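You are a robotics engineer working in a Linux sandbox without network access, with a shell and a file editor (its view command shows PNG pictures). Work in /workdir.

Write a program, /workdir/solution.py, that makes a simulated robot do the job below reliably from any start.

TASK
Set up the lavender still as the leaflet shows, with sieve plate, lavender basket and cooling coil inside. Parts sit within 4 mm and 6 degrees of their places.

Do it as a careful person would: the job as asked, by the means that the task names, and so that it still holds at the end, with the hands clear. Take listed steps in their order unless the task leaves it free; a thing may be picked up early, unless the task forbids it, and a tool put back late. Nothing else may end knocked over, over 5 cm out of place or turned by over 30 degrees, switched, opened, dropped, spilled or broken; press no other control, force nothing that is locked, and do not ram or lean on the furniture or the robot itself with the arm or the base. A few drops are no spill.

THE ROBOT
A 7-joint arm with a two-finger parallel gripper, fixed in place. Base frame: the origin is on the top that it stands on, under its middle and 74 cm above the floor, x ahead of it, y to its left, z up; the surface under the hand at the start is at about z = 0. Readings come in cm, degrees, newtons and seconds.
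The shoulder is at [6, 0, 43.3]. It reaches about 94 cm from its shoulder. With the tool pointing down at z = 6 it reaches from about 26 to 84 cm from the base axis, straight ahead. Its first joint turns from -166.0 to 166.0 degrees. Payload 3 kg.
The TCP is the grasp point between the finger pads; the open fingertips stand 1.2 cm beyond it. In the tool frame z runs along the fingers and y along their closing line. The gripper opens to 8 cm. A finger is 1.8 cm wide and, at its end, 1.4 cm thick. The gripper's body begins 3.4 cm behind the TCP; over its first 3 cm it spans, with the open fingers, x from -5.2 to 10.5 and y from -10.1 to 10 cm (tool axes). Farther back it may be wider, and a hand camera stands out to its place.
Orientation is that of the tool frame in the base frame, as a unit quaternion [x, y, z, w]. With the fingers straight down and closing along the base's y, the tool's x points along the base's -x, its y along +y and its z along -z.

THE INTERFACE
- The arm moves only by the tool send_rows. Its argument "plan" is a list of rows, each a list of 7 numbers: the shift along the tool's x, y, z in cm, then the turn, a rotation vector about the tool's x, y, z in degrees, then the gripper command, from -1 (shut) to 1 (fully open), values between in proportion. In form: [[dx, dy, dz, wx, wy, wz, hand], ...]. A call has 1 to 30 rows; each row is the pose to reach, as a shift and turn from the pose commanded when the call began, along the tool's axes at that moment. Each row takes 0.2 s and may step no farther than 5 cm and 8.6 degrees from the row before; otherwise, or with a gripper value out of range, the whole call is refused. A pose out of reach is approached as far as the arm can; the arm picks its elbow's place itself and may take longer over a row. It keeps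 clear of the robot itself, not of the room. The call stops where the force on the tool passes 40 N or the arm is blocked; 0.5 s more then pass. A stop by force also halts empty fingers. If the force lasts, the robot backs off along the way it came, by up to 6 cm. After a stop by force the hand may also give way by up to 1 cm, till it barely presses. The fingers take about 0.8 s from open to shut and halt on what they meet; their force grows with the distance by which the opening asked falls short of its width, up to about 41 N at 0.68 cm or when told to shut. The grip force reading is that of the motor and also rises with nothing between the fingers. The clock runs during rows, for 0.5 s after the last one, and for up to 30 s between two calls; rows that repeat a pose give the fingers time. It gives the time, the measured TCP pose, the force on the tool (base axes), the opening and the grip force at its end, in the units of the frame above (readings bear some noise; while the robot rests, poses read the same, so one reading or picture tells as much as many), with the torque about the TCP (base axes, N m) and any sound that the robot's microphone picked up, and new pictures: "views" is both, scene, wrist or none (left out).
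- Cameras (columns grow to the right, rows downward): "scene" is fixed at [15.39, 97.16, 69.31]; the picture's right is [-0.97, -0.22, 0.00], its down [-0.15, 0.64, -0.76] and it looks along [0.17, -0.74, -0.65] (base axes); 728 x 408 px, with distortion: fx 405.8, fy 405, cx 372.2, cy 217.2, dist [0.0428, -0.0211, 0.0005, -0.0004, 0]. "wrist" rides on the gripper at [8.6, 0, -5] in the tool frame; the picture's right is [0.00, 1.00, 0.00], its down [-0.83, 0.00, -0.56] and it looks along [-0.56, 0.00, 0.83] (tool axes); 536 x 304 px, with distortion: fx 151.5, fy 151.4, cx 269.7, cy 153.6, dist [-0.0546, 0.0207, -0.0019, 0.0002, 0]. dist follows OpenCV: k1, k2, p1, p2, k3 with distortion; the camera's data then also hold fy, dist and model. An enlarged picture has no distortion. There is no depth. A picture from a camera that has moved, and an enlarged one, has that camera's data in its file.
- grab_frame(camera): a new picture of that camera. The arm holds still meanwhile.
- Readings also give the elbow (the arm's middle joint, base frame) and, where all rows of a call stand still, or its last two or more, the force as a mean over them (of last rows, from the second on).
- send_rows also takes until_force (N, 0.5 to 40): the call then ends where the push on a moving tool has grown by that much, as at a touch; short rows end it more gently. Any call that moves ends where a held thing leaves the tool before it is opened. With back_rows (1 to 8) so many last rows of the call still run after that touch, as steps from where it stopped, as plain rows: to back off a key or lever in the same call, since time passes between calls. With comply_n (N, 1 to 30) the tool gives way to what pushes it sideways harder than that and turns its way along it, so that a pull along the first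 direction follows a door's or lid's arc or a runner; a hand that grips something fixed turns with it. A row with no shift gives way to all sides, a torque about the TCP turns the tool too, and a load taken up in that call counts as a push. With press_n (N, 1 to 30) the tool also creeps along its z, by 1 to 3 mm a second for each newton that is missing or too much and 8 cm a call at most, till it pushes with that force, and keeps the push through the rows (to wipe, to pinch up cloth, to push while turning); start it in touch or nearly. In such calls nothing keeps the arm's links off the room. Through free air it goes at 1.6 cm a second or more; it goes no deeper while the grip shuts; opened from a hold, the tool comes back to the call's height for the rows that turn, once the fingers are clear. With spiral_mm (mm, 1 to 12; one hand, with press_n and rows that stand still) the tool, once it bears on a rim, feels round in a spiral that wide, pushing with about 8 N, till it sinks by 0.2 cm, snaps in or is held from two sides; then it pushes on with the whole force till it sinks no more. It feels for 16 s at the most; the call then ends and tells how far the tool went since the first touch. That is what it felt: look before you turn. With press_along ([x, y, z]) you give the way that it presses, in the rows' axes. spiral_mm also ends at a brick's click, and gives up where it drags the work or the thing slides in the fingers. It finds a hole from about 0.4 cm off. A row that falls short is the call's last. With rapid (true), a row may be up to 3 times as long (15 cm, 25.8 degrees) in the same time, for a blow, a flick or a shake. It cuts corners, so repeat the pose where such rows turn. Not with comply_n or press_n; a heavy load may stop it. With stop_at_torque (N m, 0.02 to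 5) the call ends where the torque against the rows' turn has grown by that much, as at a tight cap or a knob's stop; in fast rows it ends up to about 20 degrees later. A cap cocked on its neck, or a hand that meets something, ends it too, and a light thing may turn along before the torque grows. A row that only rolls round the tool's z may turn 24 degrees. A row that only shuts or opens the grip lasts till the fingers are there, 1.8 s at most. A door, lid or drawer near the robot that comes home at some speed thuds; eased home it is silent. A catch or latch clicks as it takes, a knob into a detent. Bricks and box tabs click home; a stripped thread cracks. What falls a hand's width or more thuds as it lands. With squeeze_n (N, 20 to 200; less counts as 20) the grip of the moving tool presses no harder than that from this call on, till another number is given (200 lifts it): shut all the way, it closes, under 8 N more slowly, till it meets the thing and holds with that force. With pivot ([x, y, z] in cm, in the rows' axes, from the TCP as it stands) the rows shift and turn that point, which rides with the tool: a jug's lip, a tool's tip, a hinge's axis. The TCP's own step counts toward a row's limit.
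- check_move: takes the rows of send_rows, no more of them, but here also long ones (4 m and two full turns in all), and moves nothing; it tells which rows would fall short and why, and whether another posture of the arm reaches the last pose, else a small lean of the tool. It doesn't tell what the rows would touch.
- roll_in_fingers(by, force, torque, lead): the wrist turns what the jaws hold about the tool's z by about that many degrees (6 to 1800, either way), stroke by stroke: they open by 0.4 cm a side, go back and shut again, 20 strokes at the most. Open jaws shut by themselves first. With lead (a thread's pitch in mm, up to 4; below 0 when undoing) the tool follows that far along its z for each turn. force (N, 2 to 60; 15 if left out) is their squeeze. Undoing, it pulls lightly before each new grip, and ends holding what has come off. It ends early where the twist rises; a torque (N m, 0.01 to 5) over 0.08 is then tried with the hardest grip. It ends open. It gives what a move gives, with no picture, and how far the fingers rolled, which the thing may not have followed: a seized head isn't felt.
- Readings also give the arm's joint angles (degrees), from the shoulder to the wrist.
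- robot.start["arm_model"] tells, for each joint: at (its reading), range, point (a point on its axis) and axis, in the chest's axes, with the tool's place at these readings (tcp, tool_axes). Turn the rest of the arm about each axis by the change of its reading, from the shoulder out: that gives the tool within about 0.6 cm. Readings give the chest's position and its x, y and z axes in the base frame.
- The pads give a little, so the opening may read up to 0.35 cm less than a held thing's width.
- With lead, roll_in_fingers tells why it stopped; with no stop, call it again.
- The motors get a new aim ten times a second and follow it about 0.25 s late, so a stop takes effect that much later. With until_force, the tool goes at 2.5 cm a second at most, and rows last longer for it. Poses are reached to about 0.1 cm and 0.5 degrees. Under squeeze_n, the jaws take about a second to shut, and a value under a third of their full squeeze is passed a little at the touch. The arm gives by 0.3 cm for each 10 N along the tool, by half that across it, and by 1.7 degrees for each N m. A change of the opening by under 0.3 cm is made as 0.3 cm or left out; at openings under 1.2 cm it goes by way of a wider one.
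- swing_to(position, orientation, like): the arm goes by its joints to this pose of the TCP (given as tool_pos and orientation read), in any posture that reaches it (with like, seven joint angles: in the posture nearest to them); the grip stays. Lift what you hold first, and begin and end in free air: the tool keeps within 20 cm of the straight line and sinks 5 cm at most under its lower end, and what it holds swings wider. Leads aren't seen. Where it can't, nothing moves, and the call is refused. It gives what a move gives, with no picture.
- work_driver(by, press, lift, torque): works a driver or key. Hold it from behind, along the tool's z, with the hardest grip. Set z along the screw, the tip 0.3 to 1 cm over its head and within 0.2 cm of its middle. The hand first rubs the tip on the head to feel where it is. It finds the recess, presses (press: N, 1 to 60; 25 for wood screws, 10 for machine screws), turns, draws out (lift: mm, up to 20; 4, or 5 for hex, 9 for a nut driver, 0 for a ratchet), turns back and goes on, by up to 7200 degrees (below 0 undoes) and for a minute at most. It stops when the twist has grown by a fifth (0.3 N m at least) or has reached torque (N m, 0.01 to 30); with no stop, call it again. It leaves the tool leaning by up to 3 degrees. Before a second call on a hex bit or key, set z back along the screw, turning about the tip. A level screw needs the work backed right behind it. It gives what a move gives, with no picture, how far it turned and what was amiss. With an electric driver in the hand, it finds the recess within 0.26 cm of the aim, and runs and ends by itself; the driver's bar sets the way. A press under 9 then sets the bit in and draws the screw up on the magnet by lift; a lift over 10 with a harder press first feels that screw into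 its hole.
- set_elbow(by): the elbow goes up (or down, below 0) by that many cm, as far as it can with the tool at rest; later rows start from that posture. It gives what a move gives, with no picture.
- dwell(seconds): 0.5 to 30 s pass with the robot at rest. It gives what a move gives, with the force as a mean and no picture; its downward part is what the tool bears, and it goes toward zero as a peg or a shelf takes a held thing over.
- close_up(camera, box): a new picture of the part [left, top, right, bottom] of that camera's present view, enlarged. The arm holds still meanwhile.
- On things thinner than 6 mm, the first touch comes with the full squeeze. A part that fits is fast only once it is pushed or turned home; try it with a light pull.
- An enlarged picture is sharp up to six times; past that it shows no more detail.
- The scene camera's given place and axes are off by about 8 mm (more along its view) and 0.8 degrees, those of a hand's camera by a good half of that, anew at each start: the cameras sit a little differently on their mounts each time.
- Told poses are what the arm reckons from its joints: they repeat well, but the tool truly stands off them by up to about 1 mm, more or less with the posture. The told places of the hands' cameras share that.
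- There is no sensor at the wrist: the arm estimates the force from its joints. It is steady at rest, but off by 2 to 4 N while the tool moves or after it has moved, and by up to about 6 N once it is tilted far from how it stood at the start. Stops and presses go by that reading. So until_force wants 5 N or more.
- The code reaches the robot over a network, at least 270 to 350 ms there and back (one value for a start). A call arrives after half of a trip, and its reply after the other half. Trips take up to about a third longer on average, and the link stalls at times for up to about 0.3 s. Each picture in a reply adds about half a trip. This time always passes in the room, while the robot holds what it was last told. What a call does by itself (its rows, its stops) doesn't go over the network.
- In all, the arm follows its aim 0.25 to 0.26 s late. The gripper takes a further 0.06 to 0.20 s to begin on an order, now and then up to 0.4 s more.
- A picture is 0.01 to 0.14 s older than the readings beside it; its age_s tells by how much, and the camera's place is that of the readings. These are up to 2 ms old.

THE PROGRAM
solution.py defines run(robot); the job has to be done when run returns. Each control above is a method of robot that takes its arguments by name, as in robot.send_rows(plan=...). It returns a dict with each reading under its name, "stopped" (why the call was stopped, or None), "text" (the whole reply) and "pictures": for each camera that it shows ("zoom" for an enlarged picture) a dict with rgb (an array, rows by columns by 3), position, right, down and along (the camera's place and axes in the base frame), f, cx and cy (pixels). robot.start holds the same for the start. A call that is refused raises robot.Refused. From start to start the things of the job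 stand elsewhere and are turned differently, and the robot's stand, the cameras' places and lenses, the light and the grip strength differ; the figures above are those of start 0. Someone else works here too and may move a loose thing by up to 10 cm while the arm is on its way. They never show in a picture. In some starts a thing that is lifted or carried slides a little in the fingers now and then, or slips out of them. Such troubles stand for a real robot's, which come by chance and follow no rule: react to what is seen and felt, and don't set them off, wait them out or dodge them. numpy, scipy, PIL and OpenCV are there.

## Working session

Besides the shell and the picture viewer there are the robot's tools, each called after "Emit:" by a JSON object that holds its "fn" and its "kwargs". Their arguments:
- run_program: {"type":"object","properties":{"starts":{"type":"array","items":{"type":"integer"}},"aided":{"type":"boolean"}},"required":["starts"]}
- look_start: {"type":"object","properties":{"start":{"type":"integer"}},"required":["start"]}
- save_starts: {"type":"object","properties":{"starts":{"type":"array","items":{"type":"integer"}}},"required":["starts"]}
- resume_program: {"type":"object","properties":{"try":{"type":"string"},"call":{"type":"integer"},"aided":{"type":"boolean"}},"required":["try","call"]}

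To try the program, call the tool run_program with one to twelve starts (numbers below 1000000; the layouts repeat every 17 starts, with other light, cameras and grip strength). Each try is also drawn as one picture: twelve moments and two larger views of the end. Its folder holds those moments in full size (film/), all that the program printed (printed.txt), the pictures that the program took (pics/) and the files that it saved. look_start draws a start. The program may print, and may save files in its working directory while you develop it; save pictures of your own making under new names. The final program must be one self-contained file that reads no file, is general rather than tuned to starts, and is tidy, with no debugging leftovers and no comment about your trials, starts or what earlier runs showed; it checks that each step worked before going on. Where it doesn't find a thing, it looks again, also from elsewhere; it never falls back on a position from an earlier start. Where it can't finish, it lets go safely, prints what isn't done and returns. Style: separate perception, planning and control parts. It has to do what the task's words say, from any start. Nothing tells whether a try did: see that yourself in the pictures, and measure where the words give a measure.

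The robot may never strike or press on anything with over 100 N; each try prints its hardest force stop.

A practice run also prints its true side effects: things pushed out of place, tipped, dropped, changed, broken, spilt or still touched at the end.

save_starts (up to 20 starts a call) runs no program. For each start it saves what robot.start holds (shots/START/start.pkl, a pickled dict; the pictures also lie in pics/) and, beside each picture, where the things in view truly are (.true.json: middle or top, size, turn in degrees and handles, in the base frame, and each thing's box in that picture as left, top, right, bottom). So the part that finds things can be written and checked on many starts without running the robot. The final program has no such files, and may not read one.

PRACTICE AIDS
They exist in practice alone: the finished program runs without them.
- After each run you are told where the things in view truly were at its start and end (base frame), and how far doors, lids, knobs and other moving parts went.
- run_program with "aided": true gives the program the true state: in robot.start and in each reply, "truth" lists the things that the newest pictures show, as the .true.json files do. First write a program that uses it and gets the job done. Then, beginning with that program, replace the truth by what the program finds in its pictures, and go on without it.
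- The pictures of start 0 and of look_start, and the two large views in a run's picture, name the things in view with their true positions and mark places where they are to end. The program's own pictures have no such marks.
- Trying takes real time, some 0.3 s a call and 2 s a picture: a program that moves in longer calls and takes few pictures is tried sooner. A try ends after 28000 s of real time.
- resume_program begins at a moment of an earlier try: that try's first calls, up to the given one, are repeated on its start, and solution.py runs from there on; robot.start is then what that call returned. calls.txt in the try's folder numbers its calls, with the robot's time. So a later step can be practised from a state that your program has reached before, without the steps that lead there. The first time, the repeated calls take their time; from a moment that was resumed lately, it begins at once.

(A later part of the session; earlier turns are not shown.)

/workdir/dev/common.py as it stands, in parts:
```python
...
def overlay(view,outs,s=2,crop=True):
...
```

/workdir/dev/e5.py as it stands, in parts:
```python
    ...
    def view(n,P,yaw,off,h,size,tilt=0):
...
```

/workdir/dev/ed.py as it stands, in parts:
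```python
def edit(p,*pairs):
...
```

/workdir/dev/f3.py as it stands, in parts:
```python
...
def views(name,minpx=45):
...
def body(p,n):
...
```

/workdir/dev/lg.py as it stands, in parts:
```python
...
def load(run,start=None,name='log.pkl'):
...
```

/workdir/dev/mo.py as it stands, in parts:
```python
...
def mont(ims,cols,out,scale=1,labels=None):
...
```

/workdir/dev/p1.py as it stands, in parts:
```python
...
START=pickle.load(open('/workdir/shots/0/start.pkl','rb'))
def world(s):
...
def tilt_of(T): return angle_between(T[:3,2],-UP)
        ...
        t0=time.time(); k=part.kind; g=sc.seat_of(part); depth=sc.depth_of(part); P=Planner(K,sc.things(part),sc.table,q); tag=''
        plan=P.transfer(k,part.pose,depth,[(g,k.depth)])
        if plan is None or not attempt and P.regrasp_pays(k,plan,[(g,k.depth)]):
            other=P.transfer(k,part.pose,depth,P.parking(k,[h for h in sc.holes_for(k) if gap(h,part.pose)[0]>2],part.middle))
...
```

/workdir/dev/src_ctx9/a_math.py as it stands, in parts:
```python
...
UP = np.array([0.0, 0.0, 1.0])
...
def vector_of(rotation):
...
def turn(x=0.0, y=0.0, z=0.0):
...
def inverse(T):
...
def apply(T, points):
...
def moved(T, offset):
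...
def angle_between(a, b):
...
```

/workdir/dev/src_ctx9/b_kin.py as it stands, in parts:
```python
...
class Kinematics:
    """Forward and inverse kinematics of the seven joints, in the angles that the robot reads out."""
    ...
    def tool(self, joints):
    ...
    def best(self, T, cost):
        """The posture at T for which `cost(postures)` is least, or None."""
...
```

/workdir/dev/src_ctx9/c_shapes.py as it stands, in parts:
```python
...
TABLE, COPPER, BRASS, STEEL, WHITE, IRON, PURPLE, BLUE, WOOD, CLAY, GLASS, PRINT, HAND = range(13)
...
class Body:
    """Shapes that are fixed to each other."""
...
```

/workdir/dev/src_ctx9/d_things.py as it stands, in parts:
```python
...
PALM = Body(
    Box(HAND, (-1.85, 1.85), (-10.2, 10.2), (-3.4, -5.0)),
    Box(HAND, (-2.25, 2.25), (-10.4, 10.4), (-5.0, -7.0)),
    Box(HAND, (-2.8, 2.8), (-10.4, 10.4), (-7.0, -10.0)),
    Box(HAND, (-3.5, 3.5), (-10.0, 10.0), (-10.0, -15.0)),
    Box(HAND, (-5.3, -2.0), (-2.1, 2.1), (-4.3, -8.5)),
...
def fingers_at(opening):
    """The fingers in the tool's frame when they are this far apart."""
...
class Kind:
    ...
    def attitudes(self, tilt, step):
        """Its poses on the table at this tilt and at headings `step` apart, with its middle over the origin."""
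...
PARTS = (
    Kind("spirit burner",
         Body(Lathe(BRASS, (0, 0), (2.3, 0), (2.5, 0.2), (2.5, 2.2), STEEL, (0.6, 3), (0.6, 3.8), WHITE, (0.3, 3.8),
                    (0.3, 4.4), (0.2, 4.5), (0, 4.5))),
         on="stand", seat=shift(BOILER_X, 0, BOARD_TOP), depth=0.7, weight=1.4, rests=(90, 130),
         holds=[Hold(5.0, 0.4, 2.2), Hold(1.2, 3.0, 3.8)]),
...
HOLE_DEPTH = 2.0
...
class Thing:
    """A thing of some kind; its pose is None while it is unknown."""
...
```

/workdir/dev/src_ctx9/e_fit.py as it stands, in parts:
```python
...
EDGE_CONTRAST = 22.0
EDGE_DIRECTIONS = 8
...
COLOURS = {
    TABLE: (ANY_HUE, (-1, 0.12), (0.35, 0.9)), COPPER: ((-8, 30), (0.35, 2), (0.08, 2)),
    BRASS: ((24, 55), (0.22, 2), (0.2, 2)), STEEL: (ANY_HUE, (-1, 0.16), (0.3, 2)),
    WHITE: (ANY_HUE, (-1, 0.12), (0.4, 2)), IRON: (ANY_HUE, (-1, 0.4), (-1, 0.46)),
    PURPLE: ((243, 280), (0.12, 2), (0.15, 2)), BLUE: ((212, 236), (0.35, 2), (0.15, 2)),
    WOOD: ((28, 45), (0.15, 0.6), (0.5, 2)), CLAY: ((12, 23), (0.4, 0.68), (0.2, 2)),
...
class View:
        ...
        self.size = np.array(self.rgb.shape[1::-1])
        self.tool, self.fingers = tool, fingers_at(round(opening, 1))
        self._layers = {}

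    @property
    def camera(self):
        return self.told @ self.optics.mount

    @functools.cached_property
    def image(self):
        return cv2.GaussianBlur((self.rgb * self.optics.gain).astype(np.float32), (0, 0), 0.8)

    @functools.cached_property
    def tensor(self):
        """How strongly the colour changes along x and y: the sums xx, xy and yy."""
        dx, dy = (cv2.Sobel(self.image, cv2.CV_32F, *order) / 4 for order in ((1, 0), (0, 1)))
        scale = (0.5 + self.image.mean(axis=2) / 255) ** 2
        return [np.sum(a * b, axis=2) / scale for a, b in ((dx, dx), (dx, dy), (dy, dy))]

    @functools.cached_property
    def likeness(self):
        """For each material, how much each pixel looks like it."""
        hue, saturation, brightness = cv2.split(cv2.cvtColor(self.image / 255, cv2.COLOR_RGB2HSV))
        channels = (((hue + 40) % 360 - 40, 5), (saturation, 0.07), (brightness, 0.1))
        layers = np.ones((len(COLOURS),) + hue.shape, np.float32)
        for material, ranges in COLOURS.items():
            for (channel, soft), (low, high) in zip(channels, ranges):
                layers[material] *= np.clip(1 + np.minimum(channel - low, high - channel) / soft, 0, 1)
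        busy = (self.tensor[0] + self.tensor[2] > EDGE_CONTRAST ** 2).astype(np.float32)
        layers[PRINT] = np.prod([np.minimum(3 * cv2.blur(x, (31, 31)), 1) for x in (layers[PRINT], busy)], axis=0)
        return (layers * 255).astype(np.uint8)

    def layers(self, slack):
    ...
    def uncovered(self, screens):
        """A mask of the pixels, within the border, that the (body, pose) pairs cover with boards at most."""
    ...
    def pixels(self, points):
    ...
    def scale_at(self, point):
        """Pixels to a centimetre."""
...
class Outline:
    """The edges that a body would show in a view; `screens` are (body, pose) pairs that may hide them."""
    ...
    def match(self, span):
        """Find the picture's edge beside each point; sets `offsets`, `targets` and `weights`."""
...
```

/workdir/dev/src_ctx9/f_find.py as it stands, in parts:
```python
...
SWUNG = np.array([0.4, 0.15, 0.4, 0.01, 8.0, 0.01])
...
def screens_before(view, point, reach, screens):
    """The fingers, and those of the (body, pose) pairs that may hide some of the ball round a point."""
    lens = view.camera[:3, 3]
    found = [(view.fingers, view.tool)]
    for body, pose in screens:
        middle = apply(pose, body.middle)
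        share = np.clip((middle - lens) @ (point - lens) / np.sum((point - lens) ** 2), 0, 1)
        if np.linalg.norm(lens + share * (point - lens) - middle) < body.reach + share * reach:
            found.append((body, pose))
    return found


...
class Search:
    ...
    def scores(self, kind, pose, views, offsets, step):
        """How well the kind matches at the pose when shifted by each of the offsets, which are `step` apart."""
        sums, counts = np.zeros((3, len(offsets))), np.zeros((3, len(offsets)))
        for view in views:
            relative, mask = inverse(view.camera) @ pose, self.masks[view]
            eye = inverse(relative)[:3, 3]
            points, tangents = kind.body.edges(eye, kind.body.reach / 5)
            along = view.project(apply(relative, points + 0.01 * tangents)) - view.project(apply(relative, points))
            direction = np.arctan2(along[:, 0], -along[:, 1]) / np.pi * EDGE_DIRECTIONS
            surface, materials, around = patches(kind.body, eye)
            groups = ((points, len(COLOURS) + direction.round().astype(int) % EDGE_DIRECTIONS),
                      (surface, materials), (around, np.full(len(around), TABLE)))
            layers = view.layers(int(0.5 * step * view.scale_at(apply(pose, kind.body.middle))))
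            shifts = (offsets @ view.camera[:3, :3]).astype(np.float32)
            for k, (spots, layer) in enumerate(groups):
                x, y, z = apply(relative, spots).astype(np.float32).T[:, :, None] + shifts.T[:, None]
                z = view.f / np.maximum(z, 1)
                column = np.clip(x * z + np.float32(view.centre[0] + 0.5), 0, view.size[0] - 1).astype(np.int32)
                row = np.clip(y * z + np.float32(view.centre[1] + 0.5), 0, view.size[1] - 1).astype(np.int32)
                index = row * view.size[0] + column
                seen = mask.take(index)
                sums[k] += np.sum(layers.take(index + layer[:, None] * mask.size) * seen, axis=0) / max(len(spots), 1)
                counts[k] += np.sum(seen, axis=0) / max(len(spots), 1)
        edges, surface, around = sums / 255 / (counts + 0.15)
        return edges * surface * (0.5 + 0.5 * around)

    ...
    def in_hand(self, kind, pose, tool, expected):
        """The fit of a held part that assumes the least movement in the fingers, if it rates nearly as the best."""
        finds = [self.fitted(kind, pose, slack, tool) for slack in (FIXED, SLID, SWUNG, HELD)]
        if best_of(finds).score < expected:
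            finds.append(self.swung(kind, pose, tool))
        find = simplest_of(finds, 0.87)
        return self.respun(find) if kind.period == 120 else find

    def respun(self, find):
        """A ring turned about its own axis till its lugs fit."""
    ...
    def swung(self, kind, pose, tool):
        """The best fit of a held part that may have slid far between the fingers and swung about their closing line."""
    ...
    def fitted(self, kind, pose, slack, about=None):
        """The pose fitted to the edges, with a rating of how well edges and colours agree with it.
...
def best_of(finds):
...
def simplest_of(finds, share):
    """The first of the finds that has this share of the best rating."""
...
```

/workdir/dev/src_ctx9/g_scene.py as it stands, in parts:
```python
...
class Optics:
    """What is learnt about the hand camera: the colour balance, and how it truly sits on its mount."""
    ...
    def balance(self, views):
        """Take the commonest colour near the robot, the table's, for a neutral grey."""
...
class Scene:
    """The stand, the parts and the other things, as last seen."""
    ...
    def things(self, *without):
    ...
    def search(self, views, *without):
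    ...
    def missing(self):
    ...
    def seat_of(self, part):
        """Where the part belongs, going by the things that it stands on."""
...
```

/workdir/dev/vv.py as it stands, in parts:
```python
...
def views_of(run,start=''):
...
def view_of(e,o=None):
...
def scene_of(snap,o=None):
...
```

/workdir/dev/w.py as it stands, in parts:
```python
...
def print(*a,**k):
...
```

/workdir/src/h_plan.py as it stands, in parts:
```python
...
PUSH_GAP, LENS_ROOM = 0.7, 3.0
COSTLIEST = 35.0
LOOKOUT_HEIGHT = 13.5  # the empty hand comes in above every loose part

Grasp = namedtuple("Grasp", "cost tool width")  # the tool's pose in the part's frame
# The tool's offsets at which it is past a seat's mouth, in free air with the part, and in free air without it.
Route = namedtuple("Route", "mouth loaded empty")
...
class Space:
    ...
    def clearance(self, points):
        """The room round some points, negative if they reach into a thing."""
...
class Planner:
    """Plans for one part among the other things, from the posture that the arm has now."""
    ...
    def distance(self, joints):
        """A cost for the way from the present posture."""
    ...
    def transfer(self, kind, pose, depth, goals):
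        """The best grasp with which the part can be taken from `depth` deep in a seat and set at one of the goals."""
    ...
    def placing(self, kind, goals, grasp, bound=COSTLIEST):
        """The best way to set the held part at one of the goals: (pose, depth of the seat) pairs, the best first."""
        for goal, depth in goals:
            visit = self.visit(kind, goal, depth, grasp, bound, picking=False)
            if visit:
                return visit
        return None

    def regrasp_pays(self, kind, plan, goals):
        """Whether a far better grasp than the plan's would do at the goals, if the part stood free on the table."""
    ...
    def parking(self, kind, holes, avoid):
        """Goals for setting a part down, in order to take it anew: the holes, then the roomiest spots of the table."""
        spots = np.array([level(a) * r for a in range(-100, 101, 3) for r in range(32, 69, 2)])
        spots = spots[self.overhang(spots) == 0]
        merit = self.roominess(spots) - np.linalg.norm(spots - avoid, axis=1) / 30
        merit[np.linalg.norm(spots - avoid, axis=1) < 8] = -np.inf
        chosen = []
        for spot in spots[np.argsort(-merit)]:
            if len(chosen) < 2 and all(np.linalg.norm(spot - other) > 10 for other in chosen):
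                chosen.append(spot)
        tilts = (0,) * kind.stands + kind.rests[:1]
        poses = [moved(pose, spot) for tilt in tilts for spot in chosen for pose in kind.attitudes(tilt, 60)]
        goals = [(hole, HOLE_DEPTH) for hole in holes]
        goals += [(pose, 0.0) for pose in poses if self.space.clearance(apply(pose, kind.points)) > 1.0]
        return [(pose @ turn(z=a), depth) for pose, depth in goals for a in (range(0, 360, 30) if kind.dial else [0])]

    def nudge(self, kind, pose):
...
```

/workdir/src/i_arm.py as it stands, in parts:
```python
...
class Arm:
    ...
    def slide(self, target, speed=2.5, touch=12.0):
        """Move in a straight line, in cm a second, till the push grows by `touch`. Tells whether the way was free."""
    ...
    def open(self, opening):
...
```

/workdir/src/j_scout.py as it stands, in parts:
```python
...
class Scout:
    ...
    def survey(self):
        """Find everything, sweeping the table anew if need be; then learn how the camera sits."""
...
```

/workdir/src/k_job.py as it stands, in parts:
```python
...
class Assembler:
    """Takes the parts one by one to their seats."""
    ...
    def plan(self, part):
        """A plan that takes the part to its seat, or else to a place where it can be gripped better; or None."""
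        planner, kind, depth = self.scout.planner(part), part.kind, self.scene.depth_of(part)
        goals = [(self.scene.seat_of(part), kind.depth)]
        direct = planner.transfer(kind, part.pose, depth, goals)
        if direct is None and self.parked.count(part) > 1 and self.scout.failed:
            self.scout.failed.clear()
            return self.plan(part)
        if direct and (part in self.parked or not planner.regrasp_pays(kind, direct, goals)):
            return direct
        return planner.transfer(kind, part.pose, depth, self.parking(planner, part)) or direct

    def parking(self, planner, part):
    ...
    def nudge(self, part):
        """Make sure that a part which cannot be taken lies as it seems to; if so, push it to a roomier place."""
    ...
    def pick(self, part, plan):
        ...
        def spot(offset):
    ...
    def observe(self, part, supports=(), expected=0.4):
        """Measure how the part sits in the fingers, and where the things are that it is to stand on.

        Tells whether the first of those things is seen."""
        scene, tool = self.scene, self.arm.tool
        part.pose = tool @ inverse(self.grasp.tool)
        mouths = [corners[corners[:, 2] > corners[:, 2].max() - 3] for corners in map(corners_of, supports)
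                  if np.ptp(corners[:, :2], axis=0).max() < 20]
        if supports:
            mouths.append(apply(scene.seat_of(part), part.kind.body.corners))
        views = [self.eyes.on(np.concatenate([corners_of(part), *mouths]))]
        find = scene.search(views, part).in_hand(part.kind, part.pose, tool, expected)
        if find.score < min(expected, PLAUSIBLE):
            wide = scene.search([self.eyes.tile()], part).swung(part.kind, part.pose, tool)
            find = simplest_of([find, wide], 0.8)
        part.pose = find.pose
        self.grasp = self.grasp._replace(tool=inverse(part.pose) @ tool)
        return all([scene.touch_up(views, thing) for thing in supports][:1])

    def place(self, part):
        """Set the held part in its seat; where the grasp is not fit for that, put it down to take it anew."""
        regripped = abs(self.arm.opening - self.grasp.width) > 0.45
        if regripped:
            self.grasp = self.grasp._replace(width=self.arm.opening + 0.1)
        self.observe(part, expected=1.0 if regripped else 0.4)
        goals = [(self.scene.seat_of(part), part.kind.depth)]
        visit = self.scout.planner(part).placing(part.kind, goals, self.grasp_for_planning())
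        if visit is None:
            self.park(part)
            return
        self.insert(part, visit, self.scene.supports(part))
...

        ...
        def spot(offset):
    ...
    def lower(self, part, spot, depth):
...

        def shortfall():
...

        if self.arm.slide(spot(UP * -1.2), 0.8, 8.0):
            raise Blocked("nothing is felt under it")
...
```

```bash
cd /workdir/dev && cat > pc.py <<'E'
from vv import *
K={k.name:k for k in PARTS}
def play(kind,pose,tool,opening):
    faces=np.stack(np.meshgrid(np.linspace(-0.9,0.9,13),[-opening/2,opening/2],np.linspace(-0.7,1.2,13),indexing='ij'),-1).transpose(1,0,2,3).reshape(2,-1,3)
    return sum(kind.body.distance(apply(inverse(pose)@tool,f)).min() for f in faces)
R={}
for d in sorted(glob.glob('/workdir/runs/02[3-8]*/views.pkl')+glob.glob('/workdir/runs/03*/views.pkl')):
    for e in pickle.load(open(d,'rb')):
        if e.get('held'):
            n=e['held']; pose=[p for m,p,*_ in e['after'] if m==n][0]; k=K[n]
            c=[u for u in e['truth'] if u['name'].endswith(n)]
            if not c: continue
            t=Thing(k,pose); P=apply(pose,k.body.corners); m=t.middle if abs(pose[2,2])<.99 or k.period else (P.min(0)+P.max(0))/2
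            err=min(np.linalg.norm(m-u['centre']) for u in c)
            R.setdefault(n,[]).append((play(k,pose,e['tool'],e['opening']),err,d.split('/')[3],e['n']))
for n,v in R.items():
    a=np.array([x[:2] for x in v]); good=a[a[:,1]<0.6,0]
    print(n,len(a),'good',np.percentile(good,[0,2,50,98,100]).round(2) if len(good) else None,'bad',[(round(x[0],2),round(x[1],1),x[2][1:],x[3]) for x in v if x[1]>=0.8][:5] if n!='swan neck' else '')
E
OMP_NUM_THREADS=1 python3 pc.py | sed 's/np.float64//g'
```

```text
spirit burner 133 good [-0.13 -0.13 -0.09 -0.04 -0.04] bad []
large ring 111 good [-0.17 -0.17 -0.08 -0.05 -0.03] bad [((-0.05), (1.1), '23_start6', 90), ((-0.05), (1.1), '23_start6', 94), ((-0.06), (1.2), '23_start6', 99), ((-0.06), (1.1), '23_start6', 101), ((-0.05), (1.3), '24_start11', 86)]
boiler 111 good [-0.33 -0.2  -0.03  0.01  0.01] bad []
sieve plate 111 good [-0.14 -0.1  -0.08 -0.04 -0.03] bad []
short column 113 good [-0.1  -0.08 -0.04  0.    0.85] bad []
lavender basket 242 good [-0.1  -0.1  -0.06  0.02  0.03] bad []
onion dome 112 good [-0.13 -0.12 -0.03  0.01  0.01] bad []
blue flask 229 good [-0.31 -0.22 -0.1   0.    0.  ] bad [((0.02), (2.0), '30_start107', 329), ((0.02), (2.0), '30_start107', 332), ((0.02), (2.0), '30_start107', 337), ((0.02), (2.0), '30_start107', 342), ((0.02), (2.0), '30_start107', 345)]
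funnel 100 good [-0.2  -0.2  -0.08 -0.01 -0.01] bad []
small ring 92 good [-0.11 -0.11 -0.09 -0.08 -0.08] bad [((-0.11), (1.4), '23_start3', 328), ((-0.1), (1.3), '23_start3', 332), ((-0.09), (1.4), '23_start3', 337), ((-0.09), (1.3), '23_start3', 339), ((-0.09), (1.4), '23_start3', 341)]
tall cooler 98 good [-0.11 -0.11 -0.02  0.03  0.03] bad [((0.0), (1.0), '24_start2', 431), ((0.0), (0.9), '24_start2', 435), ((0.0), (0.8), '24_start2', 439), ((0.0), (0.8), '24_start2', 441)]
cooling coil 202 good [-0.11 -0.11 -0.04  0.3   0.33] bad []
swan neck 101 good [-0.12 -0.12  0.02  0.08  0.08] bad 
thermometer 112 good [-0.08 -0.08 -0.02  0.05  0.05] bad []
```

```bash
cd /workdir && sed -n 75,215p src/e_fit.py; cd dev; cat > t1.py <<'E'
from vv import *
V={e['n']:e for e in views_of(30,'107')}; ims=[]
for n in (329,337,353,378):
    e=V[n]; v=view_of(e); sc=scene_of(e['after']); t=sc.named['blue flask']; k=t.kind
    u=[u for u in e['truth'] if u['name'].endswith('flask')][0]
    S=sc.search([v],t); best=[]
    for pitch in range(-20,21,4):
        p=v.tool@turn(y=pitch)@inverse(v.tool)@t.pose; p=moved(p,np.array(u['centre'])-apply(p,k.body.middle))
        f=S.fitted(k,p,SWUNG/3,v.tool); best.append(f)
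    f=best_of(best); print(n,u['tilt'],'%.2f'%f.score,angle_between(f.pose[:3,2],UP).__round__(1),apply(f.pose,k.body.middle)-u['centre'],'rel',vector_of((inverse(f.pose)@v.tool)[:3,:3]),(inverse(f.pose)@v.tool)[:3,3])
    ims.append(overlay(v,[Outline(v,v.camera,k.body,f.pose,screens_before(v,t.middle,k.body.reach,S.screens)).match(2)],3)[250:800,500:1100])
mont(ims,4,'/workdir/v/a.png',0.6,list('abcd'))
E
OMP_NUM_THREADS=1 python3 t1.py
```

```text
        mask = np.zeros(self.rgb.shape[:2], np.uint8)
        mask[1:-1, 1:-1] = 1
        for body, pose in screens:
            for shape in body.shapes:
                seen = apply(inverse(self.camera) @ pose @ shape.at, shape.corners)
                if seen[:, 2].min() > 0.5 and WOOD not in shape.materials:
                    cv2.fillConvexPoly(mask, cv2.convexHull(self.project(seen).round().astype(np.int32)), 0)
        return mask

    def project(self, seen):
        """Pixels of points that are given in the camera's frame."""
        return self.f * seen[..., :2] / np.maximum(seen[..., 2:], 0.1) + self.centre

    def pixels(self, points):
        return self.project(apply(inverse(self.camera), points))

    def scale_at(self, point):
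        """Pixels to a centimetre."""
        return self.f / np.linalg.norm(self.camera[:3, 3] - point)

    def within(self, pixels, border=0):
        return np.all((pixels >= border) & (pixels <= self.size - 1 - border), axis=-1)

    def rays(self, pixels):
        flat = (np.asarray(pixels, float) - self.centre) / self.f
        return np.concatenate([flat, np.ones(flat.shape[:-1] + (1,))], axis=-1) @ self.camera[:3, :3].T

    def sample(self, pixels):
        """Interpolated colours at a two-dimensional array of pixels."""
        return cv2.remap(self.image, pixels.astype(np.float32), None, cv2.INTER_LINEAR, borderMode=cv2.BORDER_REPLICATE)

    def shows(self, point, reach=0.0):
        """Whether the picture takes in some of the ball round this point."""
        seen = apply(inverse(self.camera), point)
        return seen[2] > 1 and bool(self.within(self.project(seen), -self.f * reach / seen[2]))


def unhidden(points, lens, screens):
    """Which of the points none of the (body, pose) pairs hides from the lens."""
    clear = np.ones(len(points), bool)
    for body, pose in screens:
        own, eye = apply(inverse(pose), points[clear]), apply(inverse(pose), lens)
        clear[clear] = body.cast(own + 0.03 * unit(eye - own), eye - own)[0] > 1
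    return clear


class Outline:
    """The edges that a body would show in a view; `screens` are (body, pose) pairs that may hide them."""

    def __init__(self, view, camera, body, pose, screens=(), spacing=4.0):
        self.view = view
        eye = apply(inverse(pose), camera[:3, 3])
        step = spacing * max(np.linalg.norm(eye - body.middle) - body.reach / 3, 3.0) / view.f
        points, tangents = body.edges(eye, step)
        relative = inverse(camera) @ pose
        seen = apply(relative, points)
        keep = np.flatnonzero((seen[:, 2] > 1) & view.within(view.project(seen), 3))
        keep = keep[unhidden(apply(pose, points[keep]), camera[:3, 3], screens)]
        self.points, self.whole = points[keep], len(points)
        self.pixels = view.project(seen[keep])
        along = view.project(apply(relative, self.points + 0.01 * tangents[keep])) - self.pixels
        self.normals = unit(along)[:, ::-1] * [1, -1]

    def profiles(self, span):
        """The strength of the picture's edges across the outline, from -span to span pixels."""
        across = np.arange(-span - 1, span + 2)[None, :, None] * self.normals[:, None]
        along = self.normals[:, None, ::-1] * [1.5, -1.5]
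        strip = sum(self.view.sample(self.pixels[:, None] + across + k * along) for k in (-1, 0, 1)) / 3
        change = np.linalg.norm(strip[:, 2:] - strip[:, :-2], axis=2)
        return change / (0.5 + strip[:, 1:-1].mean(axis=2) / 255)

    def match(self, span):
        """Find the picture's edge beside each point; sets `offsets`, `targets` and `weights`."""
        self.offsets, self.weights = np.zeros(len(self.points)), np.zeros(len(self.points))
        if len(self.points):
            strength = self.profiles(span + 1)
            left, mid, right = strength[:, :-2], strength[:, 1:-1], strength[:, 2:]
            steps = np.arange(-span, span + 1)
            merit = np.where((mid >= left) & (mid > right), mid / (mid + EDGE_CONTRAST), 0)
            best = np.arange(len(mid)), np.argmax(merit * np.exp(-(steps / (1.2 * span)) ** 2), axis=1)
            curve = np.minimum(left[best] - 2 * mid[best] + right[best], -1e-6)
            self.offsets = steps[best[1]] + np.clip(0.5 * (left[best] - right[best]) / curve, -0.5, 0.5)
            self.weights = np.clip(2 * merit[best] - 0.3, 0, 1)
        self.targets = self.pixels + self.offsets[:, None] * self.normals
        return self

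    def misses(self, relative):
        """How far the points lie from their edges if the body stands at `relative` to the camera."""
        return np.sum((self.view.project(apply(relative, self.points)) - self.targets) * self.normals, axis=1)

    def support(self, tolerance=1.3):
        """For each point, how well an edge of the picture bears it out."""
        return np.minimum(self.weights * 2, 1) * (np.abs(self.offsets) < tolerance)


def fit_edges(sightings, slack, spans=(10, 6, 4, 3, 2), spacing=4.0):
    """Adjust parameters, which start at zero, until outlines lie on their pictures' edges.

    `sightings(parameters)` lists (view, camera pose, body, body pose, screens); `slack` tells how far
    each parameter is expected to be off. Gives the parameters and the last outlines."""
    slack = np.asarray(slack, float)
    values = np.zeros(len(slack))

    def outlines_at(span):
        return [Outline(*sighting, spacing=spacing).match(span) for sighting in sightings(values)]

    for span in spans:
        outlines = outlines_at(span)

        def misses(trial):
            return np.concatenate([o.misses(inverse(s[1]) @ s[3]) for o, s in zip(outlines, sightings(trial))])

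        miss = misses(values)
        slopes = np.stack([(misses(values + step) - miss) / 1e-3 for step in np.eye(len(slack)) * 1e-3], axis=1)
        trust = np.concatenate([o.weights for o in outlines]) / 4
        change = np.zeros(len(slack))
        for scale in np.geomspace(span, max(span / 5, 0.5), 6):
            weights = trust / (1 + ((miss + slopes @ change) / scale) ** 2) ** 2
            normal = slopes.T @ (slopes * weights[:, None]) + np.diag(slack ** -2)
            change = -np.linalg.solve(normal, slopes.T @ (weights * miss) + values / slack ** 2)
        values = values + change
    return values, outlines_at(2)


def nudged(pose, values, about=(0, 0, 0)):
    """The pose shifted and turned, along the outer axes, about one of its own points."""
    pivot = apply(pose, about)
    return frame(pivot + values[:3], rotation_of(values[3:6])) @ frame(-pivot) @ pose


def support_of(outlines):
    """The share of the outlines that the pictures bear out; it is less where little of the body is in view."""
    support = np.concatenate([o.support() for o in outlines])
    return float(support.sum() / (len(support) + 0.2 * max(o.whole for o in outlines) + 1))


329 89 0.21 94.5 [ 0.01  0.03 -0.02] rel [  0.   -64.53  -0.  ] [0.38 0.02 4.75]
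337 97 0.21 93.6 [ 0.08 -0.   -0.04] rel [  0.   -73.42  -0.  ] [0.15 0.02 4.72]
353 97 0.24 102.5 [-0.    0.11 -0.01] rel [ -0.   -64.22  -0.  ] [0.46 0.03 4.87]
378 99 0.21 104.2 [ 0.    0.09 -0.07] rel [  0.   -64.56  -0.  ] [ 0.42 -0.    4.85]
```

View /workdir/v/a.png

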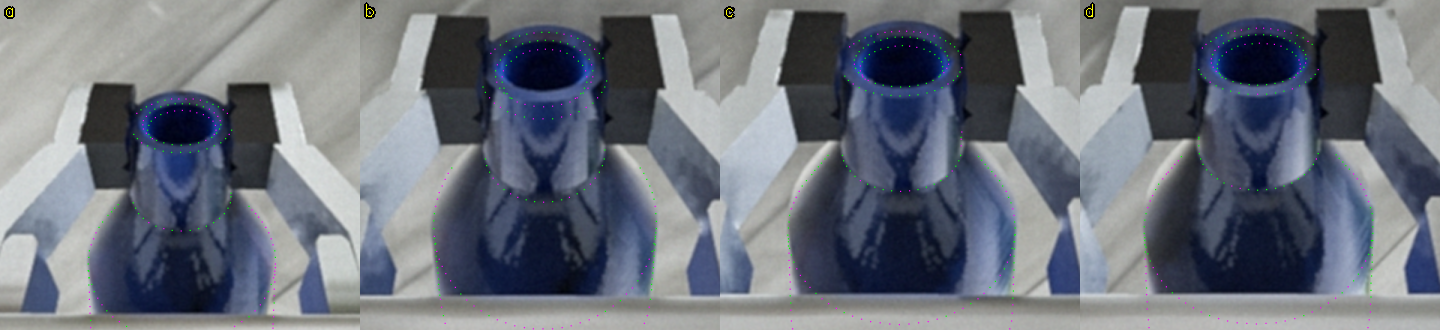

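```bash
cd /workdir/dev && cat > sv.py <<'E'
from vv import *
import resource
V=views_of(int(sys.argv[1]),sys.argv[2]); o=Optics(); sc=Scene(o)
views=[view_of(e,o) for e in V if e['n']<34 and abs(e['f']/V[0]['f']-1)<.01]; V=None
print(len(views),resource.getrusage(0).ru_maxrss//1024,'MB'); t=time.time()
o.balance(views); sc.survey(views)
print('%.0fs'%(time.time()-t),resource.getrusage(0).ru_maxrss//1024,'MB',[t.name for t in sc.missing()],len(sc.others),np.sum([t.middle for t in sc.things()],axis=0))
E
OMP_NUM_THREADS=1 python3 sv.py 30 107; grep -n "layers\|\.fingers" ../src/*.py | cut -c1-150
```

```text
17 157 MB
26s 502 MB [] 8 [ 909.37 -435.55  122.63]
../src/e_fit.py:30:        self.tool, self.fingers = tool, fingers_at(round(opening, 1))
../src/e_fit.py:31:        self._layers = {}
../src/e_fit.py:53:        layers = np.ones((len(COLOURS),) + hue.shape, np.float32)
../src/e_fit.py:56:                layers[material] *= np.clip(1 + np.minimum(channel - low, high - channel) / soft, 0, 1)
../src/e_fit.py:58:        layers[PRINT] = np.prod([np.minimum(3 * cv2.blur(x, (31, 31)), 1) for x in (layers[PRINT], busy)], axis=0)
../src/e_fit.py:59:        return (layers * 255).astype(np.uint8)
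../src/e_fit.py:61:    def layers(self, slack):
../src/e_fit.py:63:        if slack not in self._layers:
../src/e_fit.py:70:            self._layers[slack] = np.concatenate([self.likeness, edges])
../src/e_fit.py:71:        return self._layers[slack]
../src/f_find.py:44:    found = [(view.fingers, view.tool)]
../src/f_find.py:112:        return {view: view.uncovered([(view.fingers, view.tool), *self.screens]) for view in self.views}
../src/f_find.py:149:            layers = view.layers(int(0.5 * step * view.scale_at(apply(pose, kind.body.middle))))
../src/f_find.py:158:                sums[k] += np.sum(layers.take(index + layer[:, None] * mask.size) * seen, axis=0) / max(len(spots), 1)
../src/i_arm.py:107:            self.fingers(opening)
../src/i_arm.py:113:            self.fingers(max(min(opening, self.opening - 0.32), width + 0.25))
../src/i_arm.py:117:        self.fingers(0.0, squeeze_n=squeeze)
```

```bash
cd /workdir/dev && python3 - <<'E'
from ed import edit
edit('e_fit.py',
('''        self.tool, self.fingers = tool, fingers_at(round(opening, 1))
        self._layers = {}
''','''        self.tool, self.hand = tool, Body(*fingers_at(round(opening, 1)).shapes, PALM.shapes[0])
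        self.widened = {}
'''),
('''    def layers(self, slack):
        """The likenesses, followed by maps of the edges that lie within `slack` pixels, one for each direction."""
        if slack not in self._layers:
            xx, xy, yy = self.tensor
            across = [np.sqrt(np.abs(xx * c * c + 2 * xy * c * s + yy * s * s))
                      for c, s, _ in map(level, np.arange(EDGE_DIRECTIONS) * 180 / EDGE_DIRECTIONS)]
            disc = cv2.getStructuringElement(cv2.MORPH_ELLIPSE, (2 * slack + 1,) * 2)
            excess = [np.maximum(g - across[k - EDGE_DIRECTIONS // 2], 0) for k, g in enumerate(across)]
            edges = [cv2.dilate((255 * g / (g + EDGE_CONTRAST)).astype(np.uint8), disc) for g in excess]
            self._layers[slack] = np.concatenate([self.likeness, edges])
        return self._layers[slack]
''','''    @functools.cached_property
    def edges(self):
        """For each direction, how clearly each pixel lies on an edge of that direction."""
        xx, xy, yy = self.tensor
        across = [np.sqrt(np.abs(xx * c * c + 2 * xy * c * s + yy * s * s))
                  for c, s, _ in map(level, np.arange(EDGE_DIRECTIONS) * 180 / EDGE_DIRECTIONS)]
        excess = [np.maximum(g - across[k - EDGE_DIRECTIONS // 2], 0) for k, g in enumerate(across)]
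        return [(255 * g / (g + EDGE_CONTRAST)).astype(np.uint8) for g in excess]

    def edges_within(self, slack):
        """The same for edges that lie within `slack` pixels. The latest few results are kept."""
        if slack not in self.widened:
            disc = cv2.getStructuringElement(cv2.MORPH_ELLIPSE, (2 * slack + 1,) * 2)
            self.widened = dict(list(self.widened.items())[-1:])
            self.widened[slack] = np.array([cv2.dilate(layer, disc) for layer in self.edges])
        return self.widened[slack]
'''))
edit('f_find.py',
('''    """The fingers, and those of''','''    """The hand, and those of'''),
('found = [(view.fingers, view.tool)]','found = [(view.hand, view.tool)]'),
('view.uncovered([(view.fingers, view.tool)','view.uncovered([(view.hand, view.tool)'),
('''            groups = ((points, len(COLOURS) + direction.round().astype(int) % EDGE_DIRECTIONS),
                      (surface, materials), (around, np.full(len(around), TABLE)))
            layers = view.layers(int(0.5 * step * view.scale_at(apply(pose, kind.body.middle))))
''','''            slack = int(0.5 * step * view.scale_at(apply(pose, kind.body.middle)))
            groups = ((points, view.edges_within(slack), direction.round().astype(int) % EDGE_DIRECTIONS),
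                      (surface, view.likeness, materials), (around, view.likeness, np.full(len(around), TABLE)))
'''),
('for k, (spots, layer) in enumerate(groups):','for k, (spots, layers, layer) in enumerate(groups):'),
('''        if best_of(finds).score < expected:
            finds.append(self.swung(kind, pose, tool))
        find = simplest_of(finds, 0.87)
''','''        find = simplest_of(finds, 0.87)
        if best_of(finds).score < expected:
            find = simplest_of([find, self.swung(kind, pose, tool)], 0.75)
'''))
edit('k_job.py',('find = simplest_of([find, wide], 0.8)','find = simplest_of([find, wide], 0.7)'))
E
OMP_NUM_THREADS=1 python3 sv.py 30 107; cat hv.py | head -30; grep -n "class Body" -A32 ../src/c_shapes.py
```

```text
17 157 MB
27s 295 MB [] 8 [ 909.37 -435.55  122.63]
"""hv.py name : in-hand z error of model variants"""
from vv import *
name=sys.argv[1]; kind=next(k for k in PARTS if name in k.name)
D=[]
for d in sorted(glob.glob('/workdir/runs/02[2-6]*/views.pkl')):
    V=pickle.load(open(d,'rb')); k=0
    for e in V:
        tr=[t for t in e['truth'] if t['name']==kind.name]
        if e.get('held')==kind.name and tr and tr[0]['tilt']<3 and k<4:
            k+=1; D.append((d.split('/')[-2],e,tr[0]))
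print(len(D),'views')
VAR=eval(open('/workdir/dev/var.py').read())[name]
rng=np.random.default_rng(0); noise=rng.normal(size=(len(D),3))*[.1,.1,.03]
for label,body in [('now',kind.body),*VAR.items()]:
    K=Kind(kind.name,body,kind.period); E=[]; S=[]
    for (d,e,tr),nz in zip(D,noise):
        v=view_of(e); sc=scene_of(e['after']); t=sc.named[kind.name]
        pose=frame(t.pose[:3,3])@turn(z=heading(t.pose[:3,0]))
        pose=moved(pose,np.array(tr['centre'])-apply(pose,kind.body.middle)); true=pose; pose=moved(pose,nz)
        f=sc.search([v],t).in_hand(K,pose,v.tool,0.0)
        E.append(apply(f.pose,kind.body.middle)-apply(true,kind.body.middle)); S.append(f.score)
    E=np.array(E); print('%-8s score %.2f min %.2f  z mean %.2f sd %.2f max %.2f %.2f  xy rms %.2f max %.2f'%(label,np.mean(S),min(S),E[:,2].mean(),E[:,2].std(),E[:,2].min(),E[:,2].max(),np.sqrt((E[:,:2]**2).sum(1).mean()),np.linalg.norm(E[:,:2],axis=1).max()),flush=True)
147:class Body:
148-    """Shapes that are fixed to each other."""
149-
150-    def __init__(self, *shapes):
151-        self.shapes = shapes
152-        self._surfaces = {}
153-        self.corners = np.concatenate([apply(s.at, s.corners) for s in shapes])
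154-        self.bounds = self.corners.min(axis=0), self.corners.max(axis=0)
155-        self.middle = (self.bounds[0] + self.bounds[1]) / 2
156-        self.reach = np.linalg.norm(self.corners - self.middle, axis=1).max()
157-
158-    def edges(self, eye, spacing):
159-        """The edge points that the body itself does not hide from `eye`, and their tangents."""
160-        rows = []
161-        for shape in self.shapes:
162-            found = shape.edges(apply(inverse(shape.at), eye), spacing) @ shape.at[:3, :3].T
163-            found[:, 0] += shape.at[:3, 3]
164-            rows.append(found)
165-        points, tangents, off = np.concatenate(rows).transpose(1, 0, 2)
166-        lifted = points + 0.02 * off
167-        seen = self.cast(lifted, eye - lifted)[0] > 1
168-        return points[seen], tangents[seen]
169-
170-    def cast(self, origins, rays):
171-        origins = np.broadcast_to(origins, rays.shape)
172-        first, material = np.full(len(rays), np.inf), np.full(len(rays), -1)
173-        directions = unit(rays)
174-        for shape in self.shapes:
175-            offset = shape.middle - origins
176-            aside = np.sum(offset ** 2, axis=1) - np.sum(offset * directions, axis=1) ** 2
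177-            near = np.flatnonzero(aside < shape.reach ** 2)
178-            if len(near):
179-                t, what = shape.cast(apply(inverse(shape.at), origins[near]), rays[near] @ shape.at[:3, :3])
```

```bash
cd /workdir/dev && python3 - <<'E'
from ed import edit
edit('h_plan.py',
('''# The tool's offsets at which''','''Goal = namedtuple("Goal", "pose depth cost", defaults=[0.0])  # where a part may be set, and how deep it goes in there
# The tool's offsets at which'''),
('''        """The best way to set the held part at one of the goals: (pose, depth of the seat) pairs, the best first."""
        for goal, depth in goals:
            visit = self.visit(kind, goal, depth, grasp, bound, picking=False)
            if visit:
                return visit
        return None
''','''        """The best way to set the held part at the first of the goals that it can be taken to."""
        for goal in goals:
            visit = goal.cost < bound and self.visit(kind, goal.pose, goal.depth, grasp, bound - goal.cost, picking=False)
            if visit:
                return visit._replace(cost=visit.cost + goal.cost)
        return None
'''),
('''        goals = [(hole, HOLE_DEPTH) for hole in holes]
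        goals += [(pose, 0.0) for pose in poses if self.space.clearance(apply(pose, kind.points)) > 1.0]
        return [(pose @ turn(z=a), depth) for pose, depth in goals for a in (range(0, 360, 30) if kind.dial else [0])]
''','''        goals = [Goal(hole, HOLE_DEPTH) for hole in holes]
        goals += [Goal(pose, 0.0, LYING_COST * (kind.stands and pose[2, 2] < 0.9)) for pose in poses
                  if self.space.clearance(apply(pose, kind.points)) > 1.0]
        spins = range(0, 360, 30) if kind.dial else [0]
        return [goal._replace(pose=goal.pose @ turn(z=spin)) for goal in goals for spin in spins]
'''),
('COSTLIEST = 35.0\n','COSTLIEST, LYING_COST = 35.0, 12.0  # a part that is put down on its side has yet to be stood up\n'))
edit('k_job.py',
('''        goals = [(self.scene.seat_of(part), kind.depth)]
''','''        goals = [Goal(self.scene.seat_of(part), kind.depth)]
'''),
('''        goals = [(self.scene.seat_of(part), part.kind.depth)]
''','''        goals = [Goal(self.scene.seat_of(part), part.kind.depth)]
'''),
('''        if self.arm.slide(spot(UP * -1.2), 0.8, 8.0):''','''        if self.arm.slide(spot(-UP * (1.2 if depth else 2.5)), 0.8, 8.0):'''))
edit('/workdir/dev/p1.py',('plan=P.transfer(k,part.pose,depth,[(g,k.depth)])','plan=P.transfer(k,part.pose,depth,[Goal(g,k.depth)])'),('P.regrasp_pays(k,plan,[(g,k.depth)])','P.regrasp_pays(k,plan,[Goal(g,k.depth)])'),('  if 1:','  if 0:'))
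E
cat > p4.py <<'E'
"""p4.py layout seed [names] : recovery plans for parts that have fallen over"""
from p1 import *
K=Kinematics(START); q=np.array(START['joint angles'],float)
s=int(sys.argv[1]); rng=np.random.default_rng(int(sys.argv[2])); sc=world(s); names=sys.argv[3:]
class Sc:
    failed=[]
    def planner(s,*w): return Planner(K,sc.things(*w),sc.table,q)
A=Assembler.__new__(Assembler); A.scene=sc; A.scout=Sc()
for part in sc.parts:
    k=part.kind; seat=sc.seat_of(part); home=part.middle
    for rest in k.rests if not names or any(n in k.name for n in names) else ():
        P=A.scout.planner(part)
        for _ in range(200):
            a=rng.uniform(); spot=(a*home+(1-a)*seat[:3,3]+rng.normal(size=3)*6)*(1,1,0)
            pose=moved(turn(z=rng.uniform(0,360))@k.attitudes(rest,400)[0],spot)
            if P.space.clearance(apply(pose,k.points))>0.1: break
        part.pose=pose; A.parked=[]; out=[]; t0=time.time(); ok=False
        for step in range(6):
            plan=A.plan(part)
            if plan is None:
                push=A.scout.planner(part).nudge(k,part.pose); out.append('nudge' if push else 'NOWAY')
                if not push: break
                part.pose=push.outcome; continue
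            v=A.scout.planner(part).placing(k,[Goal(seat,k.depth)],plan.grasp)
            ok=v is not None
            if not ok: v=A.scout.planner(part).placing(k,A.parking(A.scout.planner(part),part),plan.grasp); A.parked.append(part)
            if v is None: out.append('NOPARK'); break
            out.append('%s c%.0f g%.0f t%.0f>%.0f'%('seat' if ok else 'park%.0f'%angle_between(v.pose[:3,2],UP),plan.cost,plan.grasp.cost,tilt_of(plan.pick.pose@plan.grasp.tool),tilt_of(v.pose@plan.grasp.tool)))
            part.pose=v.pose
            if ok: break
        print('ok ' if ok else 'BAD',s,k.name.split()[-1],rest,spot[:2].round(),' | '.join(out),'%.0fs'%(time.time()-t0),flush=True)
    part.pose=seat
E
(OMP_NUM_THREADS=1 timeout 570 python3 p4.py 5 0 > /tmp/a.txt 2>&1 & OMP_NUM_THREADS=1 timeout 570 python3 p4.py 4 1 > /tmp/b.txt 2>&1; wait; cat /tmp/a.txt /tmp/b.txt)
```

```text
ok  5 burner 90 [79. 19.] park90 c19 g4 t0>0 | seat c18 g11 t51>40 12s
ok  5 burner 130 [68. 15.] park90 c18 g4 t8>40 | park90 c16 g3 t31>31 | seat c16 g11 t50>40 24s
ok  5 boiler 90 [60. 12.] seat c4 g3 t41>50 7s
ok  5 boiler 115 [54. 10.] seat c8 g3 t56>60 1s
BAD 5 boiler 180 [57. -6.] nudge | nudge | NOWAY 13s
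BAD 5 plate 132 [48. 12.] nudge | NOWAY 6s
ok  5 column 90 [51. 20.] seat c4 g2 t15>75 2s
ok  5 column 180 [74. 20.] park90 c19 g5 t70>22 | seat c3 g1 t50>40 11s
ok  5 basket 90 [41. 37.] seat c8 g3 t15>75 3s
ok  5 dome 65 [40. 18.] seat c2 g1 t73>8 0s
ok  5 dome 123 [55. 10.] park65 c24 g10 t16>45 | seat c3 g1 t73>8 9s
ok  5 flask 90 [  3. -25.] park90 c18 g3 t20>20 | park0 c6 g3 t30>60 | seat c7 g0 t8>8 63s
BAD 5 flask 109 [ 15. -12.] NOWAY 9s
ok  5 flask 180 [  7. -19.] park90 c26 g10 t50>40 | park0 c6 g3 t30>60 | seat c7 g0 t8>8 55s
ok  5 funnel 62 [ 45. -22.] park0 c5 g2 t32>30 | seat c8 g1 t15>15 45s
ok  5 funnel 90 [ 38. -22.] park0 c7 g3 t30>60 | seat c8 g1 t15>15 15s
BAD 5 funnel 180 [ 47. -16.] nudge | NOWAY 29s
ok  5 cooler 90 [  4. -26.] seat c8 g3 t10>90 12s
ok  5 cooler 180 [ -2. -41.] park90 c18 g4 t90>0 | seat c3 g1 t50>40 21s
BAD 5 coil 86 [18. -8.] NOWAY 14s
BAD 5 neck 90 [ 38. -33.] park90 c11 g8 t0>0 | park90 c9 g8 t0>0 | park90 c9 g8 t0>0 | park90 c9 g8 t0>0 | park90 c9 g8 t0>0 | park90 c9 g8 t0>0 22s
BAD 5 neck -90 [ 36. -31.] nudge | nudge | nudge | NOWAY 52s
ok  5 thermometer 45 [ 39. -27.] seat c4 g2 t8>40 2s
BAD 5 thermometer 90 [ 21. -45.] nudge | nudge | nudge | NOWAY 28s
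BAD 4 burner 90 [31. 13.] park90 c19 g3 t30>31 | park90 c16 g3 t20>20 | park90 c16 g3 t20>20 | park90 c16 g3 t20>20 | park90 c16 g3 t20>20 | park90 c16 g3 t20>20 71s
BAD 4 burner 130 [34.  9.] park90 c20 g4 t15>40 | park90 c16 g3 t20>20 | park90 c16 g3 t20>20 | park90 c16 g3 t20>20 | park90 c16 g3 t20>20 | park90 c16 g3 t20>20 62s
ok  4 boiler 90 [42. 21.] seat c4 g1 t53>40 11s
ok  4 boiler 115 [42. 10.] nudge | nudge | park0 c13 g3 t40>75 | seat c2 g0 t0>0 29s
BAD 4 boiler 180 [46. 14.] nudge | NOWAY 7s
BAD 4 plate 132 [35. 24.] nudge | NOWAY 6s
ok  4 column 90 [45. 18.] park0 c10 g2 t31>60 | seat c1 g0 t0>0 48s
ok  4 column 180 [46.  7.] park90 c19 g4 t70>20 | seat c4 g2 t41>50 16s
ok  4 basket 90 [38. 19.] park0 c7 g2 t15>75 | seat c5 g1 t0>0 30s
ok  4 dome 65 [46. 36.] seat c4 g3 t17>50 2s
ok  4 dome 123 [30. 18.] park65 c25 g10 t22>46 | seat c4 g2 t43>22 16s
ok  4 flask 90 [ 28. -25.] park90 c22 g7 t0>0 | park0 c5 g3 t30>60 | seat c7 g0 t8>8 21s
ok  4 flask 109 [ 23. -15.] park90 c24 g3 t1>20 | park0 c5 g3 t30>60 | seat c7 g0 t8>8 21s
ok  4 flask 180 [ 30. -14.] park90 c28 g10 t50>40 | park0 c8 g3 t15>75 | seat c7 g0 t8>8 40s
ok  4 funnel 62 [ 24. -25.] park0 c7 g2 t12>50 | seat c5 g1 t8>8 13s
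ok  4 funnel 90 [ 23. -34.] park62 c17 g3 t0>28 | seat c6 g1 t47>15 13s
BAD 4 funnel 180 [ 25. -34.] nudge | nudge | NOWAY 25s
ok  4 cooler 90 [ 36. -52.] seat c4 g2 t31>60 1s
ok  4 cooler 180 [ 26. -40.] park90 c18 g4 t90>0 | seat c3 g1 t50>40 17s
ok  4 coil 86 [ 21. -12.] park86 c10 g8 t44>44 | seat c4 g1 t46>40 6s
BAD 4 neck 90 [ 55. -23.] nudge | nudge | park90 c16 g11 t8>8 | park90 c10 g8 t0>0 | park90 c10 g8 t0>0 | park90 c10 g8 t0>0 20s
BAD 4 neck -90 [ 25. -27.] nudge | NOWAY 9s
ok  4 thermometer 45 [ 57. -21.] seat c18 g9 t16>30 6s
BAD 4 thermometer 90 [ 49. -28.] nudge | NOWAY 13s
BAD 4 thermometer 180 [ 48. -33.] nudge | NOWAY 20s
```

```bash
cd /workdir; for d in runs/02[1-8]_* runs/030_start107; do [ -f $d/log.txt ] || continue; n=$(grep -c "=====" $d/log.txt); echo "$(basename $d) parts$n: $(grep -A12 -E '!!.*(left the fingers|slid in)' $d/log.txt | grep -E '!!.*(left the fingers|slid in)|EXAMINE' | sed -E 's/.*!! ([a-z ]*): it has (left|slid).*/[\1 \2]/; s/.*EXAMINE.*(True|False).*tilt [0-9.]*\/([0-9]*).*/\1 \2/' | tr '\n' ' ' | cut -c1-260)"; done
```

```text
021_start0 parts13: 
021_start10 parts1:   68  146s !! spirit burner: the part has left the fingers 
021_start4 parts14: 
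021_start7 parts11:  407  520s !! tall cooler: the part has left the fingers 
022_start1 parts14:  433  662s !! cooling coil: the part has left the fingers True 85 
022_start2 parts9:   54  150s !! spirit burner: the part has left the fingers True 0  350  477s !! funnel: the part has left the fingers True 64 True 64 True 64 
022_start5 parts14: 
022_start6 parts6:  209  274s !! lavender basket: the part has left the fingers 
023_start12 parts0: 
023_start2 parts8: 
023_start3 parts14: 
023_start6 parts8: [blue flask left] True 0 
024_start11 parts13: 
024_start12 parts14: 
024_start2 parts12: [tall cooler left] True 90 
024_start6 parts14: [short column left] True 0 [onion dome left] False 124 True 124 [small ring left] True 0 
025_start11 parts14: 
025_start13 parts14: 
025_start15 parts14: 
025_start16 parts14: [sieve plate left] True 0 
026_start17 parts6: 
026_start19 parts14: 
026_start24 parts14: 
026_start25 parts1: 
027_start26 parts14: 
027_start27 parts14: 
027_start34 parts14: 
027_start42 parts14: 
028_start18 parts14: 
028_start20 parts14: [spirit burner left] True 0 
028_start21 parts6: 
028_start22 parts14: [short column left] False 91 True 91 
028_start31 parts14: 
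028_start43 parts14: 
028_start44 parts14: [tall cooler left] True 0 [tall cooler left] True 90 
028_start51 parts14: 
030_start107 parts8: [blue flask left] True 108 
```

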